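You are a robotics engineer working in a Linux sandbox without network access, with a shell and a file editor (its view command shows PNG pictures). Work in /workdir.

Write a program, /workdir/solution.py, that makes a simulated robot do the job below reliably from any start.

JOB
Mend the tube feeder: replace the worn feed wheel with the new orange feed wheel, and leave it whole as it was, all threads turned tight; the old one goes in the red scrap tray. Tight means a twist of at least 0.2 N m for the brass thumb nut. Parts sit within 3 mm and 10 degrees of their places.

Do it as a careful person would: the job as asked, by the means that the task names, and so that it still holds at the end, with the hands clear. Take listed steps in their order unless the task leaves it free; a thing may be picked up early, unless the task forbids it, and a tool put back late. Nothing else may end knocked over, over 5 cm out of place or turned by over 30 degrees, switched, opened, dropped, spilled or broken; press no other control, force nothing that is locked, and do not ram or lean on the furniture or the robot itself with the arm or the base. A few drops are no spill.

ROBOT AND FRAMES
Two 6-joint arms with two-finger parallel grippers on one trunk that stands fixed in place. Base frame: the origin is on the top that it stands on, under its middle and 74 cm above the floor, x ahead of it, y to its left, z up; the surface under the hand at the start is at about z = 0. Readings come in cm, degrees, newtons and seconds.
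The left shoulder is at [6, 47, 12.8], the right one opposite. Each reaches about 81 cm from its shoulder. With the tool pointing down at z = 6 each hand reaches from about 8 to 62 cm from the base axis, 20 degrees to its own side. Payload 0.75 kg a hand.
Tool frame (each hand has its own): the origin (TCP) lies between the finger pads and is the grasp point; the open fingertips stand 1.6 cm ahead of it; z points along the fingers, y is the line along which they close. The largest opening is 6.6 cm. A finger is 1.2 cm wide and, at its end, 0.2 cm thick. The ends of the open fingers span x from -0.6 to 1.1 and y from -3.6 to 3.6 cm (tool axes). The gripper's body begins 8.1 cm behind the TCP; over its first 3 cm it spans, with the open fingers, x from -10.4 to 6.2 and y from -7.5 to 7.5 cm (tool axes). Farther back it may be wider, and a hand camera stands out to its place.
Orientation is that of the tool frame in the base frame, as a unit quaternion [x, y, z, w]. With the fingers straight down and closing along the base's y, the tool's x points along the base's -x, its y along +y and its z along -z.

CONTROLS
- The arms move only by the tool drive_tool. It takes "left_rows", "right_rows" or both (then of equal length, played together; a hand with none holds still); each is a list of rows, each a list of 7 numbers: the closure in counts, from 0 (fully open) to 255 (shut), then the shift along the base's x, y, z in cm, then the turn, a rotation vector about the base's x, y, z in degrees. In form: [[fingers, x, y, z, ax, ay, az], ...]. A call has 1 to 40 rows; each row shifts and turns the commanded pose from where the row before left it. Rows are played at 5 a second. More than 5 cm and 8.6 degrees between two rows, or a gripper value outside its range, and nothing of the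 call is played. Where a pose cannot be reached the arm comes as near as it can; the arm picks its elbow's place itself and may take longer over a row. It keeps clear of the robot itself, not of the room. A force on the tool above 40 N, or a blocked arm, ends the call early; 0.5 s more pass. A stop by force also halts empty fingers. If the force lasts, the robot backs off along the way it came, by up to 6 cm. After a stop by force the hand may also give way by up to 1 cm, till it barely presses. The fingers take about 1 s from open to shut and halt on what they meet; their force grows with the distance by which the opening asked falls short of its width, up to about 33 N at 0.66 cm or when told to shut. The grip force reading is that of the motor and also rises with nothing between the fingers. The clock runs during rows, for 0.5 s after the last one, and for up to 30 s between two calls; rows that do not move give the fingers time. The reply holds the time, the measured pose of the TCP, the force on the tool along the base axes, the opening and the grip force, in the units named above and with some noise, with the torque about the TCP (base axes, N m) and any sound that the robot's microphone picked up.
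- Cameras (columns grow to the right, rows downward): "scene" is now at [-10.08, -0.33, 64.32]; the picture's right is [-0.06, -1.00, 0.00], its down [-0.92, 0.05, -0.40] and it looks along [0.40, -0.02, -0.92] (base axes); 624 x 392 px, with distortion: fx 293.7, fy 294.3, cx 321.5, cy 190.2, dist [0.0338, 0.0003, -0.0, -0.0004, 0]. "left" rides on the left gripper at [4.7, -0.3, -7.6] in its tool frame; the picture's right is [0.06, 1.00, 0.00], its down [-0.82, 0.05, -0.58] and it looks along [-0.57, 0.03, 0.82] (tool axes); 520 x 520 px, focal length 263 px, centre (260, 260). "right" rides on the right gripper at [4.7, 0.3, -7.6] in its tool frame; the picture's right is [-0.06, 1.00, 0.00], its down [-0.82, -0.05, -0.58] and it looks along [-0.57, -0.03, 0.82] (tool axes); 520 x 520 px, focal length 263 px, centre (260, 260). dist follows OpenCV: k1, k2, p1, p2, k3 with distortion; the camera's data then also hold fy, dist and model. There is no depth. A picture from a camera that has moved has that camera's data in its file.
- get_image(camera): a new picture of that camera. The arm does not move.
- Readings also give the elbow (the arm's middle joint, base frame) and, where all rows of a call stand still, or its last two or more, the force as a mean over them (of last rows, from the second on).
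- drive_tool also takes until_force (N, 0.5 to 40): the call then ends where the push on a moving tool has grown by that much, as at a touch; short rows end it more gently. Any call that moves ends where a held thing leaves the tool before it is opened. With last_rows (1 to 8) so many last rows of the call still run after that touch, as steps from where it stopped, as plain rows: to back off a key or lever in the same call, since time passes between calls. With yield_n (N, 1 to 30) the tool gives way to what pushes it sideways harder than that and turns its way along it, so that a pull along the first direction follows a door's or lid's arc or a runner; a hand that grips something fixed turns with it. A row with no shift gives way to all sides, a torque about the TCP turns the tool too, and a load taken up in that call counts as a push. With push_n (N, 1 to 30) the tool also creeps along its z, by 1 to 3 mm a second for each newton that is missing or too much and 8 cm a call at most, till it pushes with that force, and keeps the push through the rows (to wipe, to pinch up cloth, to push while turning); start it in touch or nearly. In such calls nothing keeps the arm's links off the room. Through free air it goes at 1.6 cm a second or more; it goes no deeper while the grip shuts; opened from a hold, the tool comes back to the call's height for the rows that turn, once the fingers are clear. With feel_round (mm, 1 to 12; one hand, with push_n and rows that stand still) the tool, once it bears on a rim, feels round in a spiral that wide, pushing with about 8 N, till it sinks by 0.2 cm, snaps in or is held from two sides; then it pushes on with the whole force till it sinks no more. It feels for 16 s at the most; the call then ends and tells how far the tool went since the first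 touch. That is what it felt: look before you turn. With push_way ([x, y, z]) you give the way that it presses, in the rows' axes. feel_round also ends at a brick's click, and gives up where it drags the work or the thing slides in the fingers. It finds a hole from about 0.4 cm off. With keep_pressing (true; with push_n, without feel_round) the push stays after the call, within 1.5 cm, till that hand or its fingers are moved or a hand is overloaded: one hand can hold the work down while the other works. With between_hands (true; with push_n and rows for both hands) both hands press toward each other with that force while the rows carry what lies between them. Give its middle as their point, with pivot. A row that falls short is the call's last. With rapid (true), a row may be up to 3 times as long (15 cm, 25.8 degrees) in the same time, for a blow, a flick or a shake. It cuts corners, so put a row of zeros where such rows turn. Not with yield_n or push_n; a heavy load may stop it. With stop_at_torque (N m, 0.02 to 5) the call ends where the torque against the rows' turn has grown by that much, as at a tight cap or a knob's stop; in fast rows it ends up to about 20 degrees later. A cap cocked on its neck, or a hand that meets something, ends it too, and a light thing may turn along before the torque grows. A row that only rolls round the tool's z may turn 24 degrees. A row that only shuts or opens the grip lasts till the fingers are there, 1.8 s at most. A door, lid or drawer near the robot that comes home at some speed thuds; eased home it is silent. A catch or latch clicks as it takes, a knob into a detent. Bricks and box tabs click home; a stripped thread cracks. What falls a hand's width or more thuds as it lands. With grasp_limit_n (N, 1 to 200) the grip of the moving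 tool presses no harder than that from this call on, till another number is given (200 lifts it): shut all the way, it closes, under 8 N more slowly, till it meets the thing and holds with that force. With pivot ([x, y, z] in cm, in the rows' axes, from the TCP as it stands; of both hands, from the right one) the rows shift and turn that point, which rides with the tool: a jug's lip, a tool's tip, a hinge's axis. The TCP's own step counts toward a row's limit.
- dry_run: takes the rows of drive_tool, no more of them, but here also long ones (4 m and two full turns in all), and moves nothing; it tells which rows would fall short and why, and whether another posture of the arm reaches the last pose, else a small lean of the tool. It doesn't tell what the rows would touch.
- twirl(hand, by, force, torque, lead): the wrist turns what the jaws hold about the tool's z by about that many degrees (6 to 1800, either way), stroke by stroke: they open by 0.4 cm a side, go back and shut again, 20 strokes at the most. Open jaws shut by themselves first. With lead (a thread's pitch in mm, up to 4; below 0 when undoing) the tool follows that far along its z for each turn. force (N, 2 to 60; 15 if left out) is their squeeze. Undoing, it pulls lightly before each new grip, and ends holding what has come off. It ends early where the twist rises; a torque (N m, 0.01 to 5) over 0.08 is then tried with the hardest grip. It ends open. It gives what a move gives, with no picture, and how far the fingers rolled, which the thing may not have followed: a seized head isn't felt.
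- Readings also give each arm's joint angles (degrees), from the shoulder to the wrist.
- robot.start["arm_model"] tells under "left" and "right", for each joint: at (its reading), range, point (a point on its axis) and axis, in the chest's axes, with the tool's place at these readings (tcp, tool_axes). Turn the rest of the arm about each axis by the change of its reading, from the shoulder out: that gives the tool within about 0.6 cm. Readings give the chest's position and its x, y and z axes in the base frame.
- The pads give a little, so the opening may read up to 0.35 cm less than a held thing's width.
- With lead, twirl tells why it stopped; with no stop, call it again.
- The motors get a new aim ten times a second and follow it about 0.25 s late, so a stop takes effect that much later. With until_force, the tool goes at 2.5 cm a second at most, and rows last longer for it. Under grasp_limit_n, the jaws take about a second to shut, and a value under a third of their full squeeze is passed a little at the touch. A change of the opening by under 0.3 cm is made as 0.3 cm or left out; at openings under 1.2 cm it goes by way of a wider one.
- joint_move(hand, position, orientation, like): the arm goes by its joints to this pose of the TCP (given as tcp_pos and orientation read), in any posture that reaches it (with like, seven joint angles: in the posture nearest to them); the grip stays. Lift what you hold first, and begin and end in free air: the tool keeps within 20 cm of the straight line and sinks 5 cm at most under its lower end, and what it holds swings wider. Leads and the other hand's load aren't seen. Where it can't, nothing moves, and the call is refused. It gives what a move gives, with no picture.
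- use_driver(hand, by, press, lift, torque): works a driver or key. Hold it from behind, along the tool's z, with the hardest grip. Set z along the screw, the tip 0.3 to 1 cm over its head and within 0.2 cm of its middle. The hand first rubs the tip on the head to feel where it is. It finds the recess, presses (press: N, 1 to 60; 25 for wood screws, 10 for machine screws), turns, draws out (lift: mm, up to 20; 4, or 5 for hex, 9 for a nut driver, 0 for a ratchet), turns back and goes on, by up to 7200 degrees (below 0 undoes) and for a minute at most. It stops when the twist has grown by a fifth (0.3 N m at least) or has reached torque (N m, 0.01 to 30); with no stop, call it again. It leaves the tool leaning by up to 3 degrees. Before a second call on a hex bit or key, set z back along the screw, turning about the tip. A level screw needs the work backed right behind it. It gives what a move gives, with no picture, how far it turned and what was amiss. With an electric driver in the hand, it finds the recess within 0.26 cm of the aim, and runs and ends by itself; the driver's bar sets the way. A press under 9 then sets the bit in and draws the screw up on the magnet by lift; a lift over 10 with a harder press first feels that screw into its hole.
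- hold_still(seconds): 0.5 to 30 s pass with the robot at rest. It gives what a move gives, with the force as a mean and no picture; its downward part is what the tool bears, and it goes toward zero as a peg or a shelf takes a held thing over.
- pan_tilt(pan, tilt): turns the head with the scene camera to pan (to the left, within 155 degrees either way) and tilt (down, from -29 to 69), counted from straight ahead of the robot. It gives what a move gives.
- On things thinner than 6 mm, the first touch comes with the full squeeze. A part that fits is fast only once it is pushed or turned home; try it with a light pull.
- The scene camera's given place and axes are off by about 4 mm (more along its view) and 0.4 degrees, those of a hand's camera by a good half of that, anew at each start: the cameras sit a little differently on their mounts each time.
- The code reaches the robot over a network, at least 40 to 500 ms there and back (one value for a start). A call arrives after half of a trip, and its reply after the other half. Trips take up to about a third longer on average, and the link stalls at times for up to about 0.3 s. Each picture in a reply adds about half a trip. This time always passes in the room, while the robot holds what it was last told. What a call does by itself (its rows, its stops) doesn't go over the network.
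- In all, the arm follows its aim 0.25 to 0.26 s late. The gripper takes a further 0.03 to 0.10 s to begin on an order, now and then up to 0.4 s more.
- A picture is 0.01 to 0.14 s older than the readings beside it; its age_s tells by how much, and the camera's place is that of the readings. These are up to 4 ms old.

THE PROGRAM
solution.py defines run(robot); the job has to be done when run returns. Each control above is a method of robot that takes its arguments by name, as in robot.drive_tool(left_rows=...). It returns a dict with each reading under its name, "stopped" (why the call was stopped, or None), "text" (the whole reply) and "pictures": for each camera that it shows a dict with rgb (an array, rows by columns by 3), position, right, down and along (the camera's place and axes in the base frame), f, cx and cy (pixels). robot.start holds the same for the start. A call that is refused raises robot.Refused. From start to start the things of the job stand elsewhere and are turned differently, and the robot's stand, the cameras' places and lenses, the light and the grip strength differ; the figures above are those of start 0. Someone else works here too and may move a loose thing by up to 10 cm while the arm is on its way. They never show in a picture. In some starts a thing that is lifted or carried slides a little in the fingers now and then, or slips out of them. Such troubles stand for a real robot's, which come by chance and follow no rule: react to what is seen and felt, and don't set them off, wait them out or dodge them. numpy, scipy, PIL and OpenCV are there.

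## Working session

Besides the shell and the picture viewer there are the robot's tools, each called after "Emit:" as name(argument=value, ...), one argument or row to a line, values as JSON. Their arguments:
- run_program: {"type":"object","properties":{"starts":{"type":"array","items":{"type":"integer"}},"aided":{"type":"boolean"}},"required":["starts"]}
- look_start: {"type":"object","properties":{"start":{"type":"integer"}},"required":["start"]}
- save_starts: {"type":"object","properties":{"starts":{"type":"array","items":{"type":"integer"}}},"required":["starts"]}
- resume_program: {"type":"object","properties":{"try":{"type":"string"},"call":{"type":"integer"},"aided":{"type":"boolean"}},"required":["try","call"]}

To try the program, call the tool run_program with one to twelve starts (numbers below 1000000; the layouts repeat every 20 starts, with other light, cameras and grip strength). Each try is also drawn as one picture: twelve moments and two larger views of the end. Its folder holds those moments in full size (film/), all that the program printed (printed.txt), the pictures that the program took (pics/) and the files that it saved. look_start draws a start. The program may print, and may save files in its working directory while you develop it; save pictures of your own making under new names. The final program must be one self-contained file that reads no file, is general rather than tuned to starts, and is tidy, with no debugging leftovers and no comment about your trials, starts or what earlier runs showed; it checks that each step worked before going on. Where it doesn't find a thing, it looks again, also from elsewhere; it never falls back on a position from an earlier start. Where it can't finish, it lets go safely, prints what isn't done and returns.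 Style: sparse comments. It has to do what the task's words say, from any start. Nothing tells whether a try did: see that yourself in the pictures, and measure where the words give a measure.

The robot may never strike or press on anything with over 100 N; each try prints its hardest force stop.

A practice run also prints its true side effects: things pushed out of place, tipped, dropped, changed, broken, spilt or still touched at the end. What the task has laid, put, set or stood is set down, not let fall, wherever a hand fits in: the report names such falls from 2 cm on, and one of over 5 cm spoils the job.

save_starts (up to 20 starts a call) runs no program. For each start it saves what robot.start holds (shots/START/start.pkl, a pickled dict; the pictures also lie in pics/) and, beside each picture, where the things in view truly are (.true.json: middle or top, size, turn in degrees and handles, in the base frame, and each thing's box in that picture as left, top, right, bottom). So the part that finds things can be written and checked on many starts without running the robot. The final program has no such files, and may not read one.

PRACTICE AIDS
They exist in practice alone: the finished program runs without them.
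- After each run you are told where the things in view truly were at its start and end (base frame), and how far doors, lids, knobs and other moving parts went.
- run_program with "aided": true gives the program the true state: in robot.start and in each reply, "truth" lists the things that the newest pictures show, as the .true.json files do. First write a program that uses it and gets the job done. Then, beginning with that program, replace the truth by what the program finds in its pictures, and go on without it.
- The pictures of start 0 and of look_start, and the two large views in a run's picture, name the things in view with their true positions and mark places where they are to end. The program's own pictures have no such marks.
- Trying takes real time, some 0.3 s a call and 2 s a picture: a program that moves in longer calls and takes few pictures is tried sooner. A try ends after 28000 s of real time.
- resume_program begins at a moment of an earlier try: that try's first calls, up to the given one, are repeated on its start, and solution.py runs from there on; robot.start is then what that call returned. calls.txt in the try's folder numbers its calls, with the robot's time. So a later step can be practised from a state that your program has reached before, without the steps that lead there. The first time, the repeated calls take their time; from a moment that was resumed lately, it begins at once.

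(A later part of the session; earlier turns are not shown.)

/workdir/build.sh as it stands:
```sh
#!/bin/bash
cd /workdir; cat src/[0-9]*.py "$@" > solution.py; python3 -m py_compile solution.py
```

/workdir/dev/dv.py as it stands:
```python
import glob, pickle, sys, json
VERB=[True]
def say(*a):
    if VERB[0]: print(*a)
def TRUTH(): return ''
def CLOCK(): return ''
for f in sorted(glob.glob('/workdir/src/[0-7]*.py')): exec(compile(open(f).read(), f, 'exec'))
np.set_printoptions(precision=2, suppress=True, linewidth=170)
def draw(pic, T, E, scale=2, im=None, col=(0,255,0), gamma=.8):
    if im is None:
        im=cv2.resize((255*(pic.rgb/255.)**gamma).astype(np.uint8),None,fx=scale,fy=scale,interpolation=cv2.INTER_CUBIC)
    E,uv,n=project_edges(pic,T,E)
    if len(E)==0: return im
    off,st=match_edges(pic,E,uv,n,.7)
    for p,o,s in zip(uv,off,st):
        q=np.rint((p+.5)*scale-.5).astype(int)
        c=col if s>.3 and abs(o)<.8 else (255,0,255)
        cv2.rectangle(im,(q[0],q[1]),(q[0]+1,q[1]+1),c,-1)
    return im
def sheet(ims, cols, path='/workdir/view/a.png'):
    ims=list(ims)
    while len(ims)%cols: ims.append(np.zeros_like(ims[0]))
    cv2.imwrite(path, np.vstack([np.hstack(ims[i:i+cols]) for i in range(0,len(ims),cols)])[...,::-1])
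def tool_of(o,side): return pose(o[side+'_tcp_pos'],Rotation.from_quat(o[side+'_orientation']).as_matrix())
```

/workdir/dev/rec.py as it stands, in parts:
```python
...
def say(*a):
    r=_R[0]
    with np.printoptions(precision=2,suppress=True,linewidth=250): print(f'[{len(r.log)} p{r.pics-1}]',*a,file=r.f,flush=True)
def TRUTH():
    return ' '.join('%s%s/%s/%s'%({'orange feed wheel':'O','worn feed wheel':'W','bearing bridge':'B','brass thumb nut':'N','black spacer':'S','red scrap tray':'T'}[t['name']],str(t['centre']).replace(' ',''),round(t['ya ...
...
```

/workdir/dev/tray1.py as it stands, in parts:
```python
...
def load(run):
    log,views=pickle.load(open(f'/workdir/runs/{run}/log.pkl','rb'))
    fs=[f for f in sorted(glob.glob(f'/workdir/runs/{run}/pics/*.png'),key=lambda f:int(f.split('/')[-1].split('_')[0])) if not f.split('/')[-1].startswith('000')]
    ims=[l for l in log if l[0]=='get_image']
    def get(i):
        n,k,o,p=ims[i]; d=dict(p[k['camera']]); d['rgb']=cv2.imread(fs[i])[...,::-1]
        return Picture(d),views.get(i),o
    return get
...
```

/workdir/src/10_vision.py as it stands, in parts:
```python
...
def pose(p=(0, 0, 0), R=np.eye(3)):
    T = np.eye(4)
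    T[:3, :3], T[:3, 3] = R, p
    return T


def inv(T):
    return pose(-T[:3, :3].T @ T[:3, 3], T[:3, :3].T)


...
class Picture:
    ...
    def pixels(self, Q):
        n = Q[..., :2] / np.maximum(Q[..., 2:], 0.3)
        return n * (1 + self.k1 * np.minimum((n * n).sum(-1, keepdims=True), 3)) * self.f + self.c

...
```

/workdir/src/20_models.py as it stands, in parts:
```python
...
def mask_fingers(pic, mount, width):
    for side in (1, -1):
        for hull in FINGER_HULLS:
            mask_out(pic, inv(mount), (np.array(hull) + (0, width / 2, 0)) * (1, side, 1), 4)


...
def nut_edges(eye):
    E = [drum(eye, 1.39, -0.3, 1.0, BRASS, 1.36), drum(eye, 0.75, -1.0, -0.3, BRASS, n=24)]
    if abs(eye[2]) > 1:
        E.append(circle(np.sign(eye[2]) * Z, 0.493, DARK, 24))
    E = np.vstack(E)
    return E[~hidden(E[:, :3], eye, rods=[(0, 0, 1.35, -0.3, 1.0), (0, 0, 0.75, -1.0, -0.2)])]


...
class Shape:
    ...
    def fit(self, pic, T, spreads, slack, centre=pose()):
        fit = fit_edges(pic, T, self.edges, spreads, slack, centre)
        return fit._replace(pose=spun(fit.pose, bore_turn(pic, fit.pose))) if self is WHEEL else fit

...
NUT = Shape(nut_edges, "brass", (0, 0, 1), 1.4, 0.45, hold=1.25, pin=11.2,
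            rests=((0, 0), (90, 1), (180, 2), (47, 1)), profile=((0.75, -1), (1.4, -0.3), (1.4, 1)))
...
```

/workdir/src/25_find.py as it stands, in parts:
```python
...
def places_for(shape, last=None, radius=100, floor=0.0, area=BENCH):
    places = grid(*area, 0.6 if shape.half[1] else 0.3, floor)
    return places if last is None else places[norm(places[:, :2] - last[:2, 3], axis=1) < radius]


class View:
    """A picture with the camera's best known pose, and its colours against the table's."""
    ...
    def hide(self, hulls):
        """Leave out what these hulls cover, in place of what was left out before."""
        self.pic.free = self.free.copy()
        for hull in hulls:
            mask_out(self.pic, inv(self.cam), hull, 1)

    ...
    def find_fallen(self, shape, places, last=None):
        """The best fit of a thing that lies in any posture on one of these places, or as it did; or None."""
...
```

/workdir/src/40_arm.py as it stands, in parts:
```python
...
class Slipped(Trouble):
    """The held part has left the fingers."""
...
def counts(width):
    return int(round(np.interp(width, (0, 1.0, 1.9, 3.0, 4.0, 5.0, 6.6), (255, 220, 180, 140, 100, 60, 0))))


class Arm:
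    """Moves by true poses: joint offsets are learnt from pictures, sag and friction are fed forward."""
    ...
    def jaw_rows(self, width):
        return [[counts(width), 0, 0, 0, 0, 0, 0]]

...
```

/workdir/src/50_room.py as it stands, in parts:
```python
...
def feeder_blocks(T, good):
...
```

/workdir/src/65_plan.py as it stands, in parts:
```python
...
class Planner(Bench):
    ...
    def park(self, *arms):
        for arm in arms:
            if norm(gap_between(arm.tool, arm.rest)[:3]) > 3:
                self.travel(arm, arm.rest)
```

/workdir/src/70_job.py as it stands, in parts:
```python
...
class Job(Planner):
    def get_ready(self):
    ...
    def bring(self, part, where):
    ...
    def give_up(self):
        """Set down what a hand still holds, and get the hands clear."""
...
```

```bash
sub(r,'''    sizes = [(0, 0, (4.5, 11.8), 0, 1.3), (0, 0''','''    sizes = [(0, 0, (4.5, 11.8), 0, PLATE), (0, 0''')
sub(r,'''    for s in (1, -1):
        sizes +=''','''    sizes += [(x, y, (0, 0), 0.65, 1.25) for x, y, _ in rectangle(3.61, 10.91, 0)]
    for s in (1, -1):
        sizes +=''')
s=open(r).read(); i=s.index('class Part:'); j=s.index('def whole_feeder')
s=s[:i]+'''class Part:
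    """place: its pose when it lies, on a floor of that height; held: its pose in the tool's axes.

    where: feeder (at home), pin (loose on it), hand, tray, table (upright on it), astray (lying otherwise),
    unseen (not in the last scene picture) or lost.
    """

    def __init__(self, name, shape, home=None, where="feeder"):
        self.name, self.shape, self.home, self.where = name, shape, home, where
        self.place = self.held = None
        self.floor, self.handled, self.missed = 0.0, False, []

    @property
    def span(self):
        return self.shape.span(self.held)

    @property
    def hull(self):
        return apply(self.place, self.shape.hull)

    def blocks(self):
        shape = self.shape
        if shape is TRAY:
            walls = [wall for s in (1, -1) for wall in ((5.35 * s, 0, (0.15, 6.5), 0, 3), (0, 6.35 * s, (5.5, 0.15), 0, 3))]
            return [Block(self.place @ pose((x, y, 0)), *size) for x, y, *size in [(0, 0, (5.5, 6.5), 0, TRAY_FLOOR)] + walls]
        spread = shape.half[2] * np.sin(np.radians(tilt_of(self.place)))
        return [Block(self.place, shape.half, shape.radius + spread, self.hull[:, 2].max())]


'''+s[j:]
open(r,'w').write(s)
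sub(m,'MIDDLE = pose(6 * Z)','MIDDLE = pose(6 * Z)')
sub(m,'def tray_edges(eye):','TRAY_FLOOR = 0.4\n\n\ndef tray_edges(eye):')
EOF
cat > src/60_bench.py <<'EOF'


# ---------------------------------------------------------------- what is where

def entry(part):
    """How far over its home the part meets its pin."""
    return part.shape.pin + part.shape.half[2] - part.home[2]


class Bench:
    """Keeps the places of the feeder, its parts and the things round it."""

    def __init__(self, robot):
        self.robot = robot
        self.arms = [Arm(robot, side) for side in ("left", "right")]
        self.feeder = self.good = self.leaflet = self.view = None
        self.head = pose()
        self.tray = Part("scrap tray", TRAY, where="unseen")
        self.parts, self.bad_spots = [], []

    def home(self, part):
        return self.feeder @ pose(part.home)

    def lying(self, *without):
        return [p for p in self.parts + [self.tray] if p not in without and p.where not in ("hand", "lost") and p.place is not None]

    def fixtures(self):
        blocks = robot_blocks(self.arms) + feeder_blocks(self.feeder, self.good)
        return blocks + ([] if self.leaflet is None else [Block(self.leaflet @ pose(9.5 * X), (9.7, 22), 0, 26.7, 0.506)])

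    def blocks(self, *without):
        return self.fixtures() + [block for part in self.lying(*without) for block in part.blocks()]

    def hulls(self, *without, floor=0.0):
        """All that stands higher than a floor, as it would hide things there."""
        parts = [part for part in self.lying(*without) if part.where != "unseen"]
        hulls = [block.hull for block in self.fixtures() + (self.tray.blocks() if self.tray in parts else [])]
        hulls += [part.hull for part in parts if part is not self.tray]
        return [np.maximum(hull, (-np.inf, -np.inf, floor)) for hull in hulls if hull[:, 2].max() > floor + 0.1]

    def feeder_model(self, eye):
        return feeder_edges(eye, self.good, [p for p in self.parts if p.where in ("feeder", "pin")])

    def scene(self):
        pic = Picture(self.robot.get_image(camera="scene")["pictures"]["scene"])
        return View(pic, pic.given @ self.head)

    def find_feeder(self):
        view = self.scene()
        starts = [spun(level(T, 0), flip) for T in view.scan(FEEDER, grid((5, 45), (-25, 25), 0.7)) for flip in (0, 180)]
        fits = [view.fit(lambda eye: feeder_edges(eye, good, whole_feeder(good)), T, (1.5, 1.5, 0.6, 0.5, 0.5, 5), MIDDLE)
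                for T in starts for good in (-SHAFT, SHAFT)]
        if not fits or best_of(fits).share < 0.6:
            return False
        seen = best_of(fits).pose
        self.feeder = level(seen, 0)
        view.cam = self.feeder @ inv(seen) @ view.cam
        self.head = inv(view.pic.given) @ view.cam
        near = np.sign(apply(inv(self.feeder), view.cam[:3, 3])[0])
        rim = np.array([(near * 2.2 * np.cos(a), 2.2 * np.sin(a), z) for a in np.linspace(-0.6, 0.6, 5) for z in (6.2, 6.7, 7.2)])
        orange = [view.sample(view.tones[0] + view.tones[2], apply(self.feeder, rim + y * Y))[0].mean() for y in (-SHAFT, SHAFT)]
        self.good = (-SHAFT, SHAFT)[int(np.argmax(orange))]
        say("feeder", round(best_of(fits).share, 2), self.feeder[:3, 3], round(yaw_of(self.feeder), 1), np.array(orange), self.good)
        self.parts = whole_feeder(self.good)
        for part in self.parts:
            part.place = self.home(part)
        self.parts.append(Part("new wheel", WHEEL, self.parts[-1].home, "unseen"))
        return True

    def take_stock(self):
        """Find the leaflet and the things that stand on the table in a scene picture."""
        view = self.view = self.scene()
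        view.hide(block.hull for block in robot_blocks(self.arms) + feeder_blocks(self.feeder, self.good))
        fit = None if self.leaflet is None else view.fit(leaflet_edges, self.leaflet, (0.5, 0.5, 0.2, 0.5, 0.5, 1))
        if fit is None or fit.share < 0.5:
            found = view.leaflet()
            self.leaflet = self.leaflet if found is None else found
            say("leaflet", fit and round(fit.share, 2), found is not None and (found[:3, 3], round(yaw_of(found))))
        things = [part for part in [self.tray] + self.parts if part.where in ("table", "unseen")]
        for part in things:
            part.where = "unseen"
        for radius in (1.5, 13, 100):
            for part in things:
                if part.where == "unseen":
                    view.hide(self.hulls())
                    fit = view.find(part.shape, places_for(part.shape, part.place, radius), part.place)
                    if fit:
                        say("stock", part.name, radius, fit.pose[:3, 3], round(yaw_of(fit.pose)))
                        part.place, part.where = part.shape.stood(fit.pose, 0), "table"
        say("stock unseen", [p.name for p in things if p.where == "unseen"])
        view.hide(self.hulls())

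    def look(self, arm, wide=False):
        """A picture from the hand: finds the held part in the fingers, and the hand's own pose from the feeder."""
        pic = arm.picture()
        if arm.part:
            self.find_held(arm, pic)
            mask_out(pic, inv(arm.mount) @ arm.part.held, arm.part.shape.hull, 3)
        guess = inv(arm.tool @ arm.mount) @ self.feeder
        starts = [guess] + (search_edges(pic, guess, self.feeder_model) if wide else [])
        fit = best_of(fit_edges(pic, T, self.feeder_model, centre=MIDDLE) for T in starts)
        seen = self.feeder @ inv(arm.mount @ fit.pose)
        gap = gap_between(arm.tool, seen)
        sure = fit.count > 40 and fit.share > (0.6 if fit.count < 120 else 0.5) and (wide or norm(gap[:3]) < 1 and norm(gap[3:]) < 3)
        say("look", arm.side, sure, round(fit.share, 2), int(fit.count), gap, "at", seen[:3, 3] - self.feeder[:3, 3], round(arm.yaw), TRUTH())
        if sure:
            R = self.feeder[:3, :3]
            lever = np.cross(R.T, seen[:3, 3] - (self.feeder @ MIDDLE)[:3, 3]).T
            G = np.block([[R, np.radians(lever)], [0 * R, R]])
            arm.learn(seen, 2 * G @ fit.doubt @ G.T + np.diag(np.square([0.035, 0.035, 0.035, 0.18, 0.18, 0.13])))
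        return View(pic, arm.tool @ arm.mount), sure

    def track(self, arm):
        for wide in (False, True):
            view, sure = self.look(arm, wide)
            if sure:
                return view
        raise Trouble(f"the {arm.side} camera doesn't show the feeder clearly")

    def find_held(self, arm, pic):
        part = arm.part
        if not arm.grips(part.span):
            raise Slipped(f"the {part.name} isn't between the fingers")

        def fit_from(held):
            return part.shape.fit(pic, inv(arm.mount) @ held, (6, 4, 2.5, 1.5, 1, 0.7), (0.4, 0.4, 0.4, 4, 4, 8))

        fit = fit_from(part.held)
        if fit.share < 0.5:
            slides = [pose((x, 0, z)) @ pose(part.held[:3, 3], turn(tip * Y) @ part.held[:3, :3])
                      for x, z, tip in ((0.6, 0, 0), (-0.6, 0, 0), (0, 0.6, 0), (0, -0.6, 0), (0, 0, 12), (0, 0, -12))]
            fit = best_of([fit] + [fit_from(held) for held in slides])
        held = arm.mount @ fit.pose
        say("held", part.name, round(fit.share, 2), int(fit.count), held[:3, 3], "change", gap_between(part.held, held), arm.width)
        if fit.share > 0.3:
            part.held = held

    def note(self, part, T, floor):
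        """Take down where a loose part was seen."""
        part.place, part.floor = part.shape.plain(T, T if part.place is None else part.place), floor
        upright_on_table = floor == 0 and tilt_of(part.place) < 1
        part.where = "tray" if part.shape is WORN and floor == TRAY_FLOOR else "table" if upright_on_table else "astray"
        say("note", part.name, part.where, floor, part.place[:3, 3], round(yaw_of(part.place)), round(tilt_of(part.place)))

    def spot(self, arm, part):
        """Find a part, or the tray, with the hand's camera."""
        if part.where in ("feeder", "pin"):
            fit = self.track(arm).locate(part.shape, part.place, (0.2, 0.2, 0.3, 1, 1, 3), 0.2)
            say("spot", part.name, round(fit.share, 2), int(fit.count), gap_between(self.home(part), fit.pose))
            if part.where == "pin" and fit.share > 0.35:
                part.place = level(fit.pose)
            return
        view = self.look(arm)[0]
        eye = view.cam[:3, 3]
        for radius in (1.5, 12):
            depth = norm(part.place[:3, 3] - eye) + part.shape.half[1] + part.shape.radius + radius
            view.hide(hull for hull in self.hulls(part, floor=part.floor) if norm(hull - eye, axis=1).min() < depth)
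            places = places_for(part.shape, part.place, radius, part.floor, WHOLE_BENCH)
            fit = view.find(part.shape, places, part.place) if part.where == "table" else None
            if part is not self.tray and (fit is None or fit.share < 0.65):
                fit = view.find_fallen(part.shape, places, part.place) or fit
            if fit:
                return self.note(part, fit.pose, part.floor)
        part.where = "unseen" if part.where == "table" else "lost"
        raise Trouble(f"the {part.name} isn't where it was seen")

    def floors(self, shape):
        """For each level on which a thing may have come to rest, the places on it."""
        tops = [(self.feeder, 4.5, 11.8, PLATE), (self.feeder, 4.2, 9.7, DECK)]
        if self.tray.where == "table":
            tops.append((level(self.tray.place, 0), 4.6, 5.6, TRAY_FLOOR))
        return [places_for(shape, area=WHOLE_BENCH)] + [
            apply(T, places_for(shape, floor=z, area=((-x, x), (-y, y)))) for T, x, y, z in tops]

    def sight(self, view, part):
        """Look for a lost part all over a picture from the hand."""
        shape, found = part.shape, []
        for places in self.floors(shape)[:1 if part is self.tray else None]:
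            view.hide(self.hulls(part, floor=places[0, 2]))
            fit = view.find(shape, places) if part is self.tray else view.find_fallen(shape, places)
            if fit:
                found.append((view.merit(shape, fit), fit.pose, places[0, 2]))
        if part.handled:
            view.hide([])
            for height in np.linspace(0, entry(part), 5):
                fit = view.locate(shape, raised(self.home(part), height), (0.15, 0.15, 0.4, 2, 2, 3), 0.3)
                say("  on pin", round(height, 1), round(view.merit(shape, fit), 2), int(fit.count), gap_between(self.home(part), fit.pose))
                if view.merit(shape, fit) > 0.42 and apart(fit.pose, self.home(part)) < 0.35:
                    found.append((view.merit(shape, fit) + 0.1, fit.pose, None))
        if found:
            _, T, floor = max(found, key=lambda x: x[0])
            if floor is None:
                part.place, part.where = level(T), "pin"
            else:
                self.note(part, T, floor)
        return bool(found)
EOF
python3 - <<'EOF'
def sub(path, a, b, n=1):
    s=open(path).read(); assert s.count(a)>=1, (path,a)
    if n==1: assert s.count(a)==1,(path,a,s.count(a))
    open(path,'w').write(s.replace(a,b))
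sub('/workdir/src/10_vision.py','scales=(0.94, 1, 1.06), keep=5)','scales=(0.94, 1, 1.06), keep=3)')
p='/workdir/src/65_plan.py'
s=open(p).read(); j=s.index('    def travel(self, arm, goal):')
s='''

# ---------------------------------------------------------------- choosing grasps, spots and ways

def headroom(part, where):
    return entry(part) + 1.0 if where in ("feeder", "pin") else 6.0 if where == "tray" else 4.5


def opening(shape, held):
    return round(shape.span(held) + 1.5, 1)


@lru_cache
def grasps(shape):
    """Ways to hold a part, as its pose in the tool's axes; those under one key come to the same thing.

    The neat ones serve at the feeder, the others only to right a part or get it out of a corner.
    """
    def held(p, yaw, lean):
        return pose(p, (turn(yaw * Z) @ turn(lean) @ DOWN).T)

    ahead, leans = (0, (0,)) if shape is NUT else (0.25, (0, -10, 10, 20))
    yaws, ways = (90, 270) if shape is BRIDGE else range(0, 360, 10), {}
    for lean in leans:
        for yaw in yaws:
            key = "neat", lean, yaw % {WHEEL: 60, BRIDGE: 360}.get(shape, 1)
            ways.setdefault(key, []).append(held((ahead, 0, shape.hold + 0.01 * abs(lean)), yaw, -lean * Y))
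    if shape is not BRIDGE:
        for lean in [a * Y for a in range(-180, 180, 10)] + [90 * X, -90 * X]:
            ways["odd", *lean] = [held((0.4, 0, 1.0), yaw, lean) for yaw in yaws]
    return ways


def resting(shape, held):
    """The best posture in which a held part can be set on the table, as (new grips till it is upright, pose)."""
    R = DOWN @ held[:3, :3]
    axis = np.cross(Z, R[:, 2]) + 1e-6 * Y
    for short in (0, 10):
        for tilt, grips in shape.rests.items():
            by = tilt - tilt_of(R)
            T = pose(R=turn((by - np.clip(by, -short, short)) * axis / norm(axis)) @ R)
            T = shape.stood(pose(R=turn(-yaw_of(T) * Z)) @ T, 0)
            if abs(by) < 65 and clears(T @ inv(held), opening(shape, held), 0, -0.5):
                return grips, T
    return np.inf, None


class Planner(Bench):
    RELAY = 25

    def effort(self, arm, part, place, held, where, blocks):
        """How awkward it is to hold the part so in that place; infinite where it can't be done."""
        tool = place @ inv(held)
        stretch = arm.stretch(raised(tool, headroom(part, where)))
        twist = abs(arm.heading(tool) - arm.bearing(tool[:3, 3]))
        if stretch > arm.REACH or twist > 150:
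            return np.inf
        points = apply(tool, hand_points(opening(part.shape, held)))
        room = clearance(points, [block for block in blocks if block.top > points[:, 2].min() - 0.15])
        if room < 0.3:
            return np.inf
        if part.shape is NUT and where in ("feeder", "pin"):
            twist += 2 * abs(wrap(yaw_of(tool) - yaw_of(self.feeder), 180))
        return 3 * max(2 - room, 0) ** 2 + (max(stretch - 52, 0) / 4) ** 2 + (twist / 100) ** 2 + lean_of(tool) / 8

    def placings(self, arm, part, held, place, where, blocks):
        """The turns in which the part may be put in that place, as (effort, its pose), the best first."""
        step = part.shape.period if where == "feeder" or part.shape is BRIDGE else 0
        options = []
        for yaw in range(0, 360, step or 15):
            T = moved(place, np.r_[0, 0, 0, yaw * Z])
            end_for_end = 4 if part.shape is BRIDGE and where == "feeder" and yaw else 0
            options.append((self.effort(arm, part, T, held, where, blocks) + end_for_end, T))
        return sorted((option for option in options if option[0] < np.inf), key=lambda option: option[0])

    def destination(self, part, where):
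        if where == "tray":
            return level(self.tray.place, TRAY_FLOOR + part.shape.half[2]), where, self.blocks(part, self.tray)
        return self.home(part), where, self.blocks(part)

    def onward(self, part, where):
        """For each arm and kind of grasp, the effort of getting the part where it belongs."""
        efforts, goal = {}, where != "table" and self.destination(part, where)
        for key, (held, *_) in grasps(part.shape).items():
            grips, T = resting(part.shape, held)
            relay = self.RELAY * (grips + bool(goal))
            if key[0] == "odd" and T is not None:
                relay += 4 + lean_of(T @ inv(held)) / 8
            for arm in self.arms:
                placings = goal and key[0] == "neat" and self.placings(arm, part, held, *goal)
                efforts[arm, key] = min(placings[0][0], relay) if placings else relay
        return {way: effort for way, effort in efforts.items() if effort < np.inf}

    def picks(self, part, place, where, onward, blocks):
        """The ways to take the part from that place, as (effort, arm, held), the best first."""
        shape, foot, options = part.shape, part.shape.foot(place), []
        for (arm, key), more in onward.items():
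            for held in grasps(shape)[key] if key[0] == "neat" or where not in ("feeder", "pin") else ():
                if place[2, :3] @ held[2, :3] < -0.55 and clears(place @ inv(held), opening(shape, held), foot, 0.1):
                    options.append((self.effort(arm, part, place, held, where, blocks) + more, arm, held))
        return sorted((option for option in options if option[0] < np.inf), key=lambda option: option[0])

    def reaches(self, arm, tool):
        return arm.can(*(arm.within(raised(T, max(17 - T[2, 3], 0))) for T in (arm.tool, tool)), tool)

    def choose_grasp(self, part, where):
        options = self.picks(part, part.place, part.where, self.onward(part, where), self.blocks(part))
        options.sort(key=lambda option: option[0] + 5 * sum(alike(part.place @ inv(option[2]), T, 25) for T in part.missed))
        for effort, arm, held in options[:60]:
            if self.reaches(arm, part.place @ inv(held)):
                say("grasp", part.name, arm.side, round(effort, 1), "yaw", round(arm.heading(part.place @ inv(held))), "lean", round(lean_of(held)), "tool lean", round(lean_of(part.place @ inv(held))))
                return arm, held
        raise Trouble(f"no hand gets at the {part.name}")

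    def choose_placing(self, arm, part, where):
        for _, T in self.placings(arm, part, part.held, *self.destination(part, where))[:6]:
            if self.reaches(arm, raised(T, headroom(part, where)) @ inv(part.held)):
                return T
        return None

    def bare_spots(self, part, blocks):
        """Poses on the open table, as (how cramped it is, pose)."""
        shape, spots = part.shape, []
        places = grid((2, 46), (-40, 40.1), 2.0)
        for yaw in range(0, 180, 15) if shape is BRIDGE else (0,):
            rim, near, far = (places[:, None] + outline(shape.half, shape.radius + r, 0, 1.5) @ turn(yaw * Z).T
                              for r in (0, 1.5, 6))
            room = clearance(rim, blocks + self.bad_spots)
            bare = np.minimum(self.view.mean("table", rim, least=0.9), self.view.mean("table", near, least=0.6))
            cramped = 0.6 * np.maximum(5.5 - room, 0) + 0.3 * np.maximum(10 - clearance(rim, robot_blocks(self.arms)), 0)
            cramped += 100 * np.maximum(0.98 - bare, 0)
            good = (room > 2) & (bare > 0.85) & (self.view.mean("table", far, 1.0) > 0.75)
            spots += [(c, pose(p, turn(yaw * Z))) for c, p in zip(cramped[good], places[good])]
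        return spots

    def choose_spot(self, arm, part, then):
        """Where to lay the held part, so that a hand can take it on to where it is wanted then."""
        blocks = self.blocks(part) + [Block(self.feeder, (1.4, 9.5), 0, 12.3)]
        grips, posture = resting(part.shape, part.held)
        if posture is None:
            raise Trouble(f"the {part.name} can't be set down as it is held")
        onward = self.onward(part, "table" if grips else then)
        users = {arm, min(onward, key=onward.get)[0]} if then != "table" and not grips else {arm}
        limit = self.RELAY * grips or min(onward.values()) + 3
        onward = {way: effort for way, effort in onward.items() if effort < limit}
        spots = []
        for effort, T in self.bare_spots(part, blocks):
            spans = [norm(T[:2, 3] - user.chain.shoulder[:2]) for user in users]
            effort += apart(T, arm.tool) / 8 + sum((max(span - 50, 28 - span, 0) / 4) ** 2 for span in spans)
            spots.append((effort, T @ posture))
        options = []
        for effort, T in sorted(spots, key=lambda spot: spot[0])[:150]:
            for more, S in self.placings(arm, part, part.held, T, "table", blocks)[:6 if grips else 2]:
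                picks = self.picks(part, part.shape.plain(S, S), "table", onward, blocks) if grips or then != "table" else [(0,)]
                if picks:
                    options.append((effort + more + picks[0][0], S))
            if sum(option[0] < self.RELAY * (1 + grips) for option in options) >= 24:
                break
        for effort, T in sorted(options, key=lambda option: option[0]):
            if self.reaches(arm, T @ inv(part.held)):
                say("lay spot", part.name, round(effort, 1), T[:3, 3], "tilt", round(tilt_of(T)), "yaw", round(arm.heading(T @ inv(part.held))), "lean", round(lean_of(T @ inv(part.held))))
                return T
        raise Trouble(f"there is no room on the table for the {part.name}")

    def choose_view(self, point):
        """An arm and a pose from which its camera has a free sight of a point."""
        blocks, options = self.blocks(), []
        for arm in self.arms:
            for yaw in range(0, 360, 30):
                for height in (9, 13, 17):
                    tool = arm.within(upright(point + height * Z, yaw) @ pose(0.4 * height * X))
                    eye = (tool @ arm.mount)[:3, 3]
                    ray = apply(inv(tool @ arm.mount), point)
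                    twist = abs(arm.heading(tool) - arm.bearing(tool[:3, 3]))
                    if twist < 150 and ray[2] > 0.85 * norm(ray) and clearance(apply(tool, hand_points(6.6)), blocks) > 2:
                        hidden_by = max(1 - clearance(np.linspace(point + 2 * Z, eye, 20), blocks), 0)
                        options.append((norm(ray) + 6 * hidden_by + (twist / 80) ** 2 + arm.stretch(tool) / 10, arm, tool))
        for _, arm, tool in sorted(options, key=lambda option: option[0])[:12]:
            if self.reaches(arm, tool):
                return arm, tool
        raise Trouble("no hand gets there to look")

'''+s[j:]
open(p,'w').write(s)

p='/workdir/src/70_job.py'
s=open(p).read()
i=s.index('    def bring(self'); j=s.index('    def unscrew(self')
s=s[:i]+'''    def bring(self, part, where):
        troubles, troubled = 0, False
        for _ in range(24):
            if part.where == where or troubles > 12:
                break
            say("==== bring", part.name, part.where, "->", where, CLOCK())
            try:
                if troubled:
                    self.back_off()
                self.next_move(part, where)
                troubled = False
            except Hopeless:
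                raise
            except Trouble as trouble:
                print(f"Trying the {part.name} again: {trouble}")
                say("TROUBLE", trouble, TRUTH())
                troubles, troubled = troubles + 1, True
        if part.where != where:
            raise Hopeless(f"the {part.name} didn't get to its place")

    def next_move(self, part, where):
        self.park(*self.arms)
        self.take_stock()
        for arm in self.arms:
            if arm.part:
                return self.lay(arm, part, where)
        for thing in [self.tray] * (where == "tray") + [part]:
            if thing.where in ("unseen", "lost"):
                self.search(thing)
        if part.where != where:
            self.put(self.fetch(part, where), part, where)

    def back_off(self):
        """Get the hands clear after a step that failed."""
        for arm in self.arms:
            part = arm.part
            if part and not arm.grips(part.span):
                part.place, part.where, arm.part = level(arm.tool @ part.held), "lost", None
            elif part:
                over = gap_between(self.home(part), arm.tool @ part.held)
                if norm(over[:2]) < 1.5 and over[2] < entry(part) and lean_of(part.held) < 25:
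                    if arm.comes_up():
                        arm.glide(arm.within(raised(arm.tool, entry(part) - over[2] + 0.5)), step=0.5, free=False)
                    else:
                        self.let_go(arm, "pin")
            if not arm.part and arm.grip > 250:
                arm.jaws(min(arm.width + 1.5, 6.6))
            if arm.touches():
                arm.glide(arm.within(raised(arm.tool, 2)), step=0.8, free=False)

    # ------------------------------------------------------------ searching

    def glimpses(self, part):
        """Places where the head sees something of the part's colour."""
        view, found = self.scene(), []
        for places in self.floors(part.shape):
            view.hide(self.hulls(part, floor=places[0, 2]))
            fit = view.find_fallen(part.shape, places)
            if fit:
                found.append((view.merit(part.shape, fit), fit.pose[:3, 3]))
        view.hide(self.hulls(part))
        found += [(0, T[:3, 3]) for T in view.scan(part.shape, places_for(part.shape, area=WHOLE_BENCH))[:1]]
        return [point for _, point in sorted(found, key=lambda x: -x[0])]

    def leads(self, part):
        yield from self.glimpses(part)
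        if part.place is not None:
            yield level(part.place, DECK if clearance(part.place[None, :3, 3] * (1, 1, 0), feeder_blocks(self.feeder, self.good)) < 0 else 1)[:3, 3]
        yield from apply(self.feeder, [(3, 6, 6), (3, -6, 6), (-3, 6, 6), (-3, -6, 6), (9, 6, 1), (9, -11, 1), (0, 16, 1), (0, -16, 1)])
        self.park(*self.arms)
        for pan, tilt in ((0, 63), (55, 55), (-55, 55)):
            self.robot.pan_tilt(pan=pan, tilt=tilt)
            points = self.glimpses(part)
            self.robot.pan_tilt(pan=0, tilt=63)
            yield from points
            self.park(*self.arms)
        yield from np.array([(x, y, 1.0) for y in (12, 32, 55, -12, -32, -55) for x in (2, 22, 42)])

    def search(self, part):
        """Go with a hand's camera to wherever the thing may be."""
        visited = []
        for point in self.leads(part):
            if all(norm(point - other) > 2.5 for other in visited):
                visited.append(point)
                say("search", part.name, point, TRUTH())
                try:
                    arm, tool = self.choose_view(point)
                    self.park(*(other for other in self.arms if other is not arm))
                    arm.jaws(6.6)
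                    self.travel(arm, tool)
                except Trouble as trouble:
                    say("no view", trouble)
                    continue
                if self.sight(self.look(arm)[0], part):
                    return
        raise Hopeless(f"the {part.name} is nowhere to be seen")

    # ------------------------------------------------------------ taking

    def fetch(self, part, where):
        for _ in range(4):
            arm, held = self.choose_grasp(part, where)
            self.park(*(other for other in self.arms if other is not arm))
            arm.jaws(opening(part.shape, held))
            height, before = headroom(part, part.where), part.place
            self.travel(arm, raised(part.place, height) @ inv(held))
            self.spot(arm, part)
            if alike(before, part.place):
                break
        else:
            raise Trouble(f"the {part.name} doesn't stay put")
        before = part.place
        part.missed.append(before @ inv(held))
        for over in (height - 1 if height > 3 else height, 0.5):
            arm.settle(raised(part.place, over) @ inv(held), 0.15, 0.2)
            self.spot(arm, part)
            if not alike(before, part.place, 20):
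                raise Trouble(f"the {part.name} isn't as it was seen")
        if part.shape is NUT and part.where in ("feeder", "pin"):
            self.unscrew(arm, part)
        else:
            arm.settle(part.place @ inv(held), 0.08)
            held = inv(arm.tool) @ part.place
            held[1, 3] = 0
            arm.jaws(0)
            if not arm.grips(part.shape.span(held)):
                raise Trouble(f"the fingers missed the {part.name}")
        part.held, part.where, part.handled, part.missed, arm.part = held, "hand", True, [], part
        arm.glide(raised(part.place, max(height - part.place[2, 3] + before[2, 3], 1.5)) @ inv(held) if part.shape is not NUT
                  else arm.within(raised(arm.tool, height - 0.7)), step=0.6, free=False)
        self.look(arm)
        return arm

'''+s[j:]
i=s.index('    def search(self, part):\n        raise Trouble'); j=s.index('    # ------------------------------------------------------------ putting')
s=s[:i]+s[j:]
s=s.replace("not arm.grips(part):","not arm.grips(NUT.width):")
s=s.replace('''        askew = part.shape is NUT and (norm(part.held[:2, 3]) > 0.25 or tilt_of(part.held) > 5)
        place = None if where == "table" or askew else''','''        place = None if where == "table" or askew(part) else''')
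s=s.replace('''

class Job(Planner):''','''

def askew(part):
    """Whether the part sits too badly in the fingers to be fitted."""
    if part.shape is NUT:
        return norm(part.held[:2, 3]) > 0.28 or lean_of(part.held) > 6
    return lean_of(part.held) > 28


class Job(Planner):''')
s=s.replace('''        part.place, part.where, arm.part = level(arm.tool @ part.held), where, None
        arm.jaws(opening(part))''','''        T = arm.tool @ part.held
        part.place, part.where, arm.part = part.shape.plain(T, T) if where == "astray" else level(T), where, None
        part.floor = TRAY_FLOOR if where == "tray" else 0.0
        arm.jaws(opening(part.shape, part.held))''')
s=s.replace('''        if left > 0.8:
            arm.glide(raised(arm.tool, 2.5), step=0.8)
''','''        if left > 0.8:
            self.bad_spots.append(Block(place, part.shape.half, 0.5, 1))
            arm.glide(raised(arm.tool, 2.5), step=0.8)
''')
s=s.replace('''            raise Trouble("the spot on the table is no longer free")
        self.set_down(arm, part, place, "table")''','''            self.bad_spots.append(Block(place, part.shape.half, 0.5, 1))
            raise Trouble("the spot on the table is no longer free")
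        self.set_down(arm, part, place, "table" if tilt_of(part.shape.plain(place, place)) < 15 else "astray")''')
s=s.replace("if brown < 0.4:","if brown < 0.3:")
s=s.replace("if fit.share < 0.25 or norm(off[:3]) > 0.3:","if fit.share < 0.25 or norm(off[:2]) > 0.35 or not -0.5 < off[2] < 0.25:")
s=s.replace('''            self.hover(arm, part, goal)
            left = arm.lower(goal(0.7)''','''            self.hover(arm, part, goal)
            if askew(part):
                raise Trouble(f"the {part.name} has slid in the fingers")
            left = arm.lower(goal(0.7)''')
i=s.index('    def tighten(self'); j=s.index('    def report(self')
s=s[:i]+'''    def tighten(self, arm, part, middle):
        """Short hard strokes, till the nut stands a twist well over 0.2 N m beyond the wrist's own friction."""
        twists = []
        for stroke in range(12):
            arm.send(arm.jaw_rows(NUT_GAP) + arm.roll_rows(NUT_GAP, middle + 48 - arm.yaw))
            if stroke % 4 == 0:
                self.track(arm)
            arm.settle(upright(self.home(part)[:3, 3] + 1.05 * Z, arm.yaw), 0.1)
            arm.send(arm.roll_rows(NUT_GAP, -8))
            friction = np.clip(arm.twist, 0.03, 0.12)
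            try:
                arm.send(arm.jaw_rows(0) * 2 + arm.roll_rows(0, -8) * 5)
            except Slipped:
                continue
            twists.append(arm.twist - friction)
            if len(twists) == 2 and max(twists) < 0.13 or len(twists) >= 6 and np.mean(twists[-5:]) > 0.25:
                break
        say("tighten", friction, np.array(twists))
        arm.jaws(NUT_GAP)
        return len(twists) >= 6 and np.mean(twists[-5:]) > 0.22

    def give_up(self):
        """Set down what a hand still holds, and get the hands clear."""
        for attempt in range(4):
            try:
                self.back_off()
                for arm in self.arms:
                    if arm.part and attempt < 2:
                        self.lay(arm, arm.part, "table")
                    elif arm.part:
                        arm.lower(raised(arm.tool, -arm.part.shape.foot(arm.tool @ arm.part.held)), force=5)
                        self.let_go(arm, "astray")
                return self.park(*self.arms)
            except (Trouble, self.robot.Refused):
                continue

'''+s[j:]
open(p,'w').write(s)
EOF
python3 --version; sed -i 's/arm.width=opening(part)/arm.width=opening(part.shape,held)/; s/tilt_of(held)/lean_of(held)/' dev/plan1.py; ./build.sh dev/rec.py; cd dev; time python3 plan1.py "range(0,20,1)" 2>&1 | grep -v "^START" | cut -c1-260
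```

```text
Python 3.13.15
    left t:l-0/0>ta-60(22,24) right :r-0/0>ta60(30,-10) bridge:l-90/0>ta-150(2,20) spacer:l-70/0>ta-85(6,14) worn w:r90/0>tr59 new wh:r17/0>ta85(8,-10) new wh:l-75/0>fe-90 spacer:l-85/0>fe-70 bridge:l-150/0>fe-90 right :r60/0>fe-0 left t:l-60/0>fe-0 10s
    left t:r0/0>ta75(20,-6) right :r0/0>ta60(20,-18) bridge:r90/0>ta45(8,-18) spacer:r50/0>ta65(22,-26) worn w:r90/0>tr15 new wh:r64/0>fe90 spacer:r65/0>fe50 bridge:r45/0>fe90 right :r60/0>fe0 left t:r75/0>fe0 8s
    left t:l0/0>ta-60(20,18) right :r0/0>ta60(26,-14) bridge:r90/0>ta90(32,-4) spacer:l-80/0>ta-35(24,4) worn w:r90/0>tr60 new wh:l-56/0>fe-90 spacer:l-35/0>fe-80 bridge:r90/0>fe90 right :r60/0>fe0 left t:l-60/0>fe0 8s
    left t:l-0/0>ta-45(22,24) right :r-0/0>ta75(12,-12) bridge:l-90/0>ta-90(10,18) spacer:l-70/0>ta-25(32,10) worn w:r90/10>tr59 new wh:l-18/0>fe-90 spacer:l-25/0>fe-70 bridge:l-90/0>fe-90 right :r85/0>fe-5 left t:l-45/0>fe-0 8s
    left t:l-0/0>ta-45(24,24) right :r-0/0>ta75(12,-12) bridge:l-90/0>ta-90(12,18) spacer:l-70/0>ta-40(34,20) worn w:r90/10>tr59 new wh:l-157/0>fe-90 spacer:l-40/0>fe-70 bridge:l-90/0>fe-90 right :r85/0>fe-5 left t:l-55/0>fe5 8s
    left t:l0/0>ta-45(28,14) right :r0/0>ta75(16,-14) bridge:r90/0>ta150(8,-20) spacer:r70/0>ta70(16,-6) worn w:r90/0>tr30 new wh:r171/0>fe90 spacer:r80/0>fe50 bridge:r150/0>fe90 right :r75/0>fe0 left t:l-55/0>fe5 8s
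    left t:l-0/0>ta-90(2,18) right :l-0/0>ta-60(22,-4) bridge:l-90/0>ta-165(2,24) spacer:l-80/0>ta-80(20,26) worn w:r90/10>tr75 new wh:l-69/0>fe-90 spacer:l-80/0>fe-80 bridge:l-165/0>fe-90 right :r100/0>fe-5 left t:l-90/0>fe-0 8s
    left t:l-0/0>ta-45(28,14) right :r-0/0>ta75(16,-12) bridge:r90/0>ta90(16,4) spacer:r70/0>ta40(40,-18) worn w:r90/0>tr30 new wh:l-12/0>fe-90 spacer:r40/0>fe70 bridge:r90/0>fe90 right :r75/0>fe-0 left t:l-45/0>fe-0 7s
    left t:l-0/0>ta-90(6,16) right :r-0/0>ta60(28,-10) bridge:l-90/0>ta-60(28,20) spacer:l-70/0>ta-85(28,8) worn w:r90/0>tr60 new wh:l-118/0>fe-90 spacer:l-95/0>fe-80 bridge:l-60/0>fe-90 right :r60/0>fe-0 left t:l-90/0>fe-0 8s
    left t:l0/0>ta-45(34,10) right :r0/0>ta60(34,-10) bridge:l-90/0>ta-0(38,24) spacer:l-70/0>ta-85(10,14) worn w:r90/10>tr60 new wh:l-62/0>fe-90 spacer:l-85/0>fe-70 bridge:l-0/0>fe-90 right :r50/0>fe5 left t:l-45/0>fe0 8s
    left t:l0/0>ta-75(16,8) right :r0/0>ta75(16,-8) bridge:r90/0>ta90(44,-22) spacer:l-70/0>ta-85(16,0) worn w:r90/0>tr45 new wh:l-21/0>fe-90 spacer:l-75/0>fe-75 bridge:r90/0>fe90 right :r75/0>fe0 left t:l-75/0>fe0 8s
    left t:l0/0>ta-60(26,12) right :r0/0>ta60(26,-10) bridge:l-90/0>ta-15(22,22) spacer:l-80/0>ta-95(2,16) worn w:r90/0>tr75 new wh:l-104/0>fe-90 spacer:l-95/0>fe-80 bridge:l-15/0>fe-90 right :r60/0>fe0 left t:l-60/0>fe0 8s
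    left t:l-0/0>ta-90(10,14) right :r-0/0>ta75(12,-16) bridge:r90/0>ta150(2,-20) spacer:l-70/0>ta-85(12,6) worn w:r90/0>tr45 new wh:l-18/0>fe-90 spacer:l-95/0>fe-80 bridge:r150/0>fe90 right :r75/0>fe-0 left t:l-80/0>fe-5 8s
    left t:l-0/0>ta-90(6,16) right :r-0/0>ta60(28,-10) bridge:l-90/0>ta0(22,24) spacer:l-70/0>ta-55(30,16) worn w:r90/0>tr59 new wh:l-115/0>fe-90 spacer:l-55/0>fe-70 bridge:l-0/0>fe-90 right :r60/0>fe-0 left t:l-90/0>fe-0 8s
    left t:l0/0>ta-45(28,14) right :r0/0>ta75(16,-12) bridge:r90/0>ta165(8,-20) spacer:r70/0>ta70(16,-4) worn w:r90/0>tr31 new wh:r145/0>fe90 spacer:r80/0>fe50 bridge:r165/0>fe90 right :r85/0>fe-5 left t:l-55/0>fe5 8s
    left t:l0/0>ta-45(24,26) right :r0/0>ta60(34,-8) bridge:l-90/0>ta-90(12,18) spacer:l-70/0>ta-40(32,24) worn w:r90/10>tr59 new wh:l-116/0>fe-90 spacer:l-40/0>fe-70 bridge:l-90/0>fe-90 right :r50/0>fe5 left t:l-45/0>fe0 8s
    left t:l0/0>ta-60(24,20) right :r0/0>ta75(12,-16) bridge:l-90/0>ta-120(14,20) spacer:l-70/0>ta-70(32,16) worn w:r90/0>tr45 new wh:l-45/0>fe-90 spacer:l-80/0>fe-80 bridge:l-120/0>fe-90 right :r75/0>fe0 left t:l-60/0>fe0 8s
    left t:l-0/0>ta-45(34,24) right :r-0/0>ta60(22,-6) bridge:l-90/0>ta-90(22,20) spacer:l-70/0>ta-85(14,10) worn w:r90/20>tr44 new wh:l-87/0>fe-90 spacer:l-75/0>fe-75 bridge:l-90/0>fe-90 right :r60/0>fe-0 left t:l-45/0>fe-0 8s
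    left t:l1/0>ta-30(32,30) right :l1/0>ta-75(22,-2) bridge:l-89/0>ta-120(18,18) spacer:l-69/0>ta-25(44,26) worn w:l-89/0>ta-75(14,2) worn w:r85/0>tr40 new wh:l-158/0>fe-89 spacer:l-25/0>fe-69 bridge:l-120/0>fe-89 right :l-75/0>fe1 left t:l-30/0>fe1 11s
    left t:l0/0>ta-60(24,14) right :r0/0>ta75(12,-20) bridge:r90/0>ta90(40,-18) spacer:r70/0>ta25(34,-2) worn w:r90/0>tr30 new wh:r192/0>fe90 spacer:r35/0>fe80 bridge:r90/0>fe90 right :r75/0>fe0 left t:l-60/0>fe0 8s
real	2m43.844s
user	2m42.560s
sys	0m1.268s
```

```bash
cd /workdir; cat > dev/t_drop.py <<'EOF'


import random
RND = random.Random(); PLAN = dict(part=None, left=None); P_DROP = 0.55
_send = Arm.send
def send(self, rows, free=False, **k):
    part = self.part
    if part is None or part.where != "hand":
        if PLAN['part'] is not None and PLAN['arm'] is self: PLAN['part'] = None
        return _send(self, rows, free, **k)
    if PLAN['part'] is not part:
        n = part.__dict__.setdefault('drops', 0)
        PLAN.update(part=part, arm=self, left=RND.randrange(2, 40) if RND.random() < P_DROP and n < 2 else None)
    moving = any(abs(v) > 1e-6 for r in rows for v in r[1:4])
    if PLAN['left'] is None or not moving or any(r[0] < 250 for r in rows):
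        return _send(self, rows, free, **k)
    if PLAN['left'] >= len(rows):
        PLAN['left'] -= len(rows)
        return _send(self, rows, free, **k)
    n = PLAN['left']; PLAN['left'] = None; part.drops += 1
    c = counts(part.span + 0.6)
    _send(self, rows[:n] + [[c, *r[1:]] for r in rows[n:n + 3]] + [[c, 0, 0, 0, 0, 0, 0]] * 2)
    say("DROP", part.name, "at", (self.tool @ part.held)[:3, 3], "feeder", FEED[0].feeder[:2, 3])
    _send(self, self.jaw_rows(0) * 2)
    raise Slipped("test drop")
Arm.send = send
FEED = []
def mend(self):
    FEED.append(self)
    RND.seed(SEED + int(1000 * self.robot.start['left_tcp_pos'][0] + 100000 * self.robot.start['right_tcp_pos'][1]))
    self.get_ready()
    *upper, worn, new = self.parts
    gone = []
    for part, where in [(p, "table") for p in upper] + [(worn, "tray")] + [(p, "feeder") for p in [new] + upper[::-1]]:
        if part in gone or part.shape is NUT and where == "feeder" and upper[2] in gone:
            continue
        try:
            self.bring(part, where)
        except Hopeless as e:
            say("HOPELESS", e, TRUTH()); print("HOPELESS", e)
            gone.append(part); self.give_up()
            if part.where != "lost": return
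    self.park(*self.arms)
Job.mend = mend
SEED = 1
EOF
./build.sh dev/rec.py dev/t_drop.py
cat > dev/fall1.py <<'EOF'
exec(open('/workdir/dev/tray1.py').read().split("if __name__")[0])
import time
get=load('011_start31'); out=[]
for i in (93,94,95,97):
    pic,v,o=get(i); mask_fingers(pic,v['mount'],v['width'])
    view=View(pic,v['tool']@v['mount'])
    view.hide(b.hull for b in feeder_blocks(v['feeder'],-2.3))
    t=[t for t in o['truth'] if 'nut' in t['name'] and t['tilt']>100][0]
    t0=time.time(); fit=view.find_fallen(NUT,places_for(NUT,pose(t['centre']),3))
    print(t['centre'],time.time()-t0)
EOF
python3 dev/fall1.py
```

```text
  fallen brass 0.0 [(np.float64(0.68), 0.68, 101, 180), (np.float64(0.56), 0.56, 55, 0), (np.float64(0.37), 0.4, 43, 47), (np.float64(0.67), 0.67, 101, 179), (np.float64(0.57), 0.57, 51, 12), (np.float64(0.37), 0.41, 42, 53)] [18.66 -5.96  0.99]
[19.3, -6.6, 1.0] 0.38140296936035156
  fallen brass 0.0 [(np.float64(0.67), 0.67, 97, 180), (np.float64(0.5), 0.51, 48, 0), (np.float64(0.31), 0.36, 35, 47), (np.float64(0.67), 0.67, 97, 179), (np.float64(0.59), 0.59, 51, 15), (np.float64(0.56), 0.56, 50, 43)] [18.66 -5.96  1.  ]
[19.3, -6.6, 1.0] 0.65948486328125
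  fallen brass 0.0 [(np.float64(0.61), 0.61, 86, 180), (np.float64(0.36), 0.41, 38, 0), (np.float64(0.29), 0.36, 32, 47), (np.float64(0.61), 0.61, 86, 178), (np.float64(0.57), 0.58, 48, 20), (np.float64(0.34), 0.39, 36, 47)] [18.66 -5.96  0.98]
[19.3, -6.6, 1.0] 1.2422809600830078
  fallen brass 0.0 [(np.float64(0.68), 0.68, 102, 180), (np.float64(0.53), 0.53, 53, 0), (np.float64(0.33), 0.37, 40, 47), (np.float64(0.67), 0.67, 101, 179), (np.float64(0.54), 0.54, 50, 12), (np.float64(0.39), 0.42, 44, 40)] [18.69 -5.95  0.98]
[19.3, -6.6, 1.0] 0.9208173751831055
```

```bash
cd /workdir; cat >> dev/fall1.py <<'EOF'
    T=inv(view.cam)@fit.pose; im=draw(pic,T,nut_edges(inv(T)[:3,3]),5); u,w=(pic.pixels(T[:3,3])*5).astype(int); out.append(im[w-250:w+250,u-250:u+250][::-1,::-1])
sheet(out[1:3],2)
EOF
python3 dev/fall1.py >/dev/null
```

```text
(no output)
```

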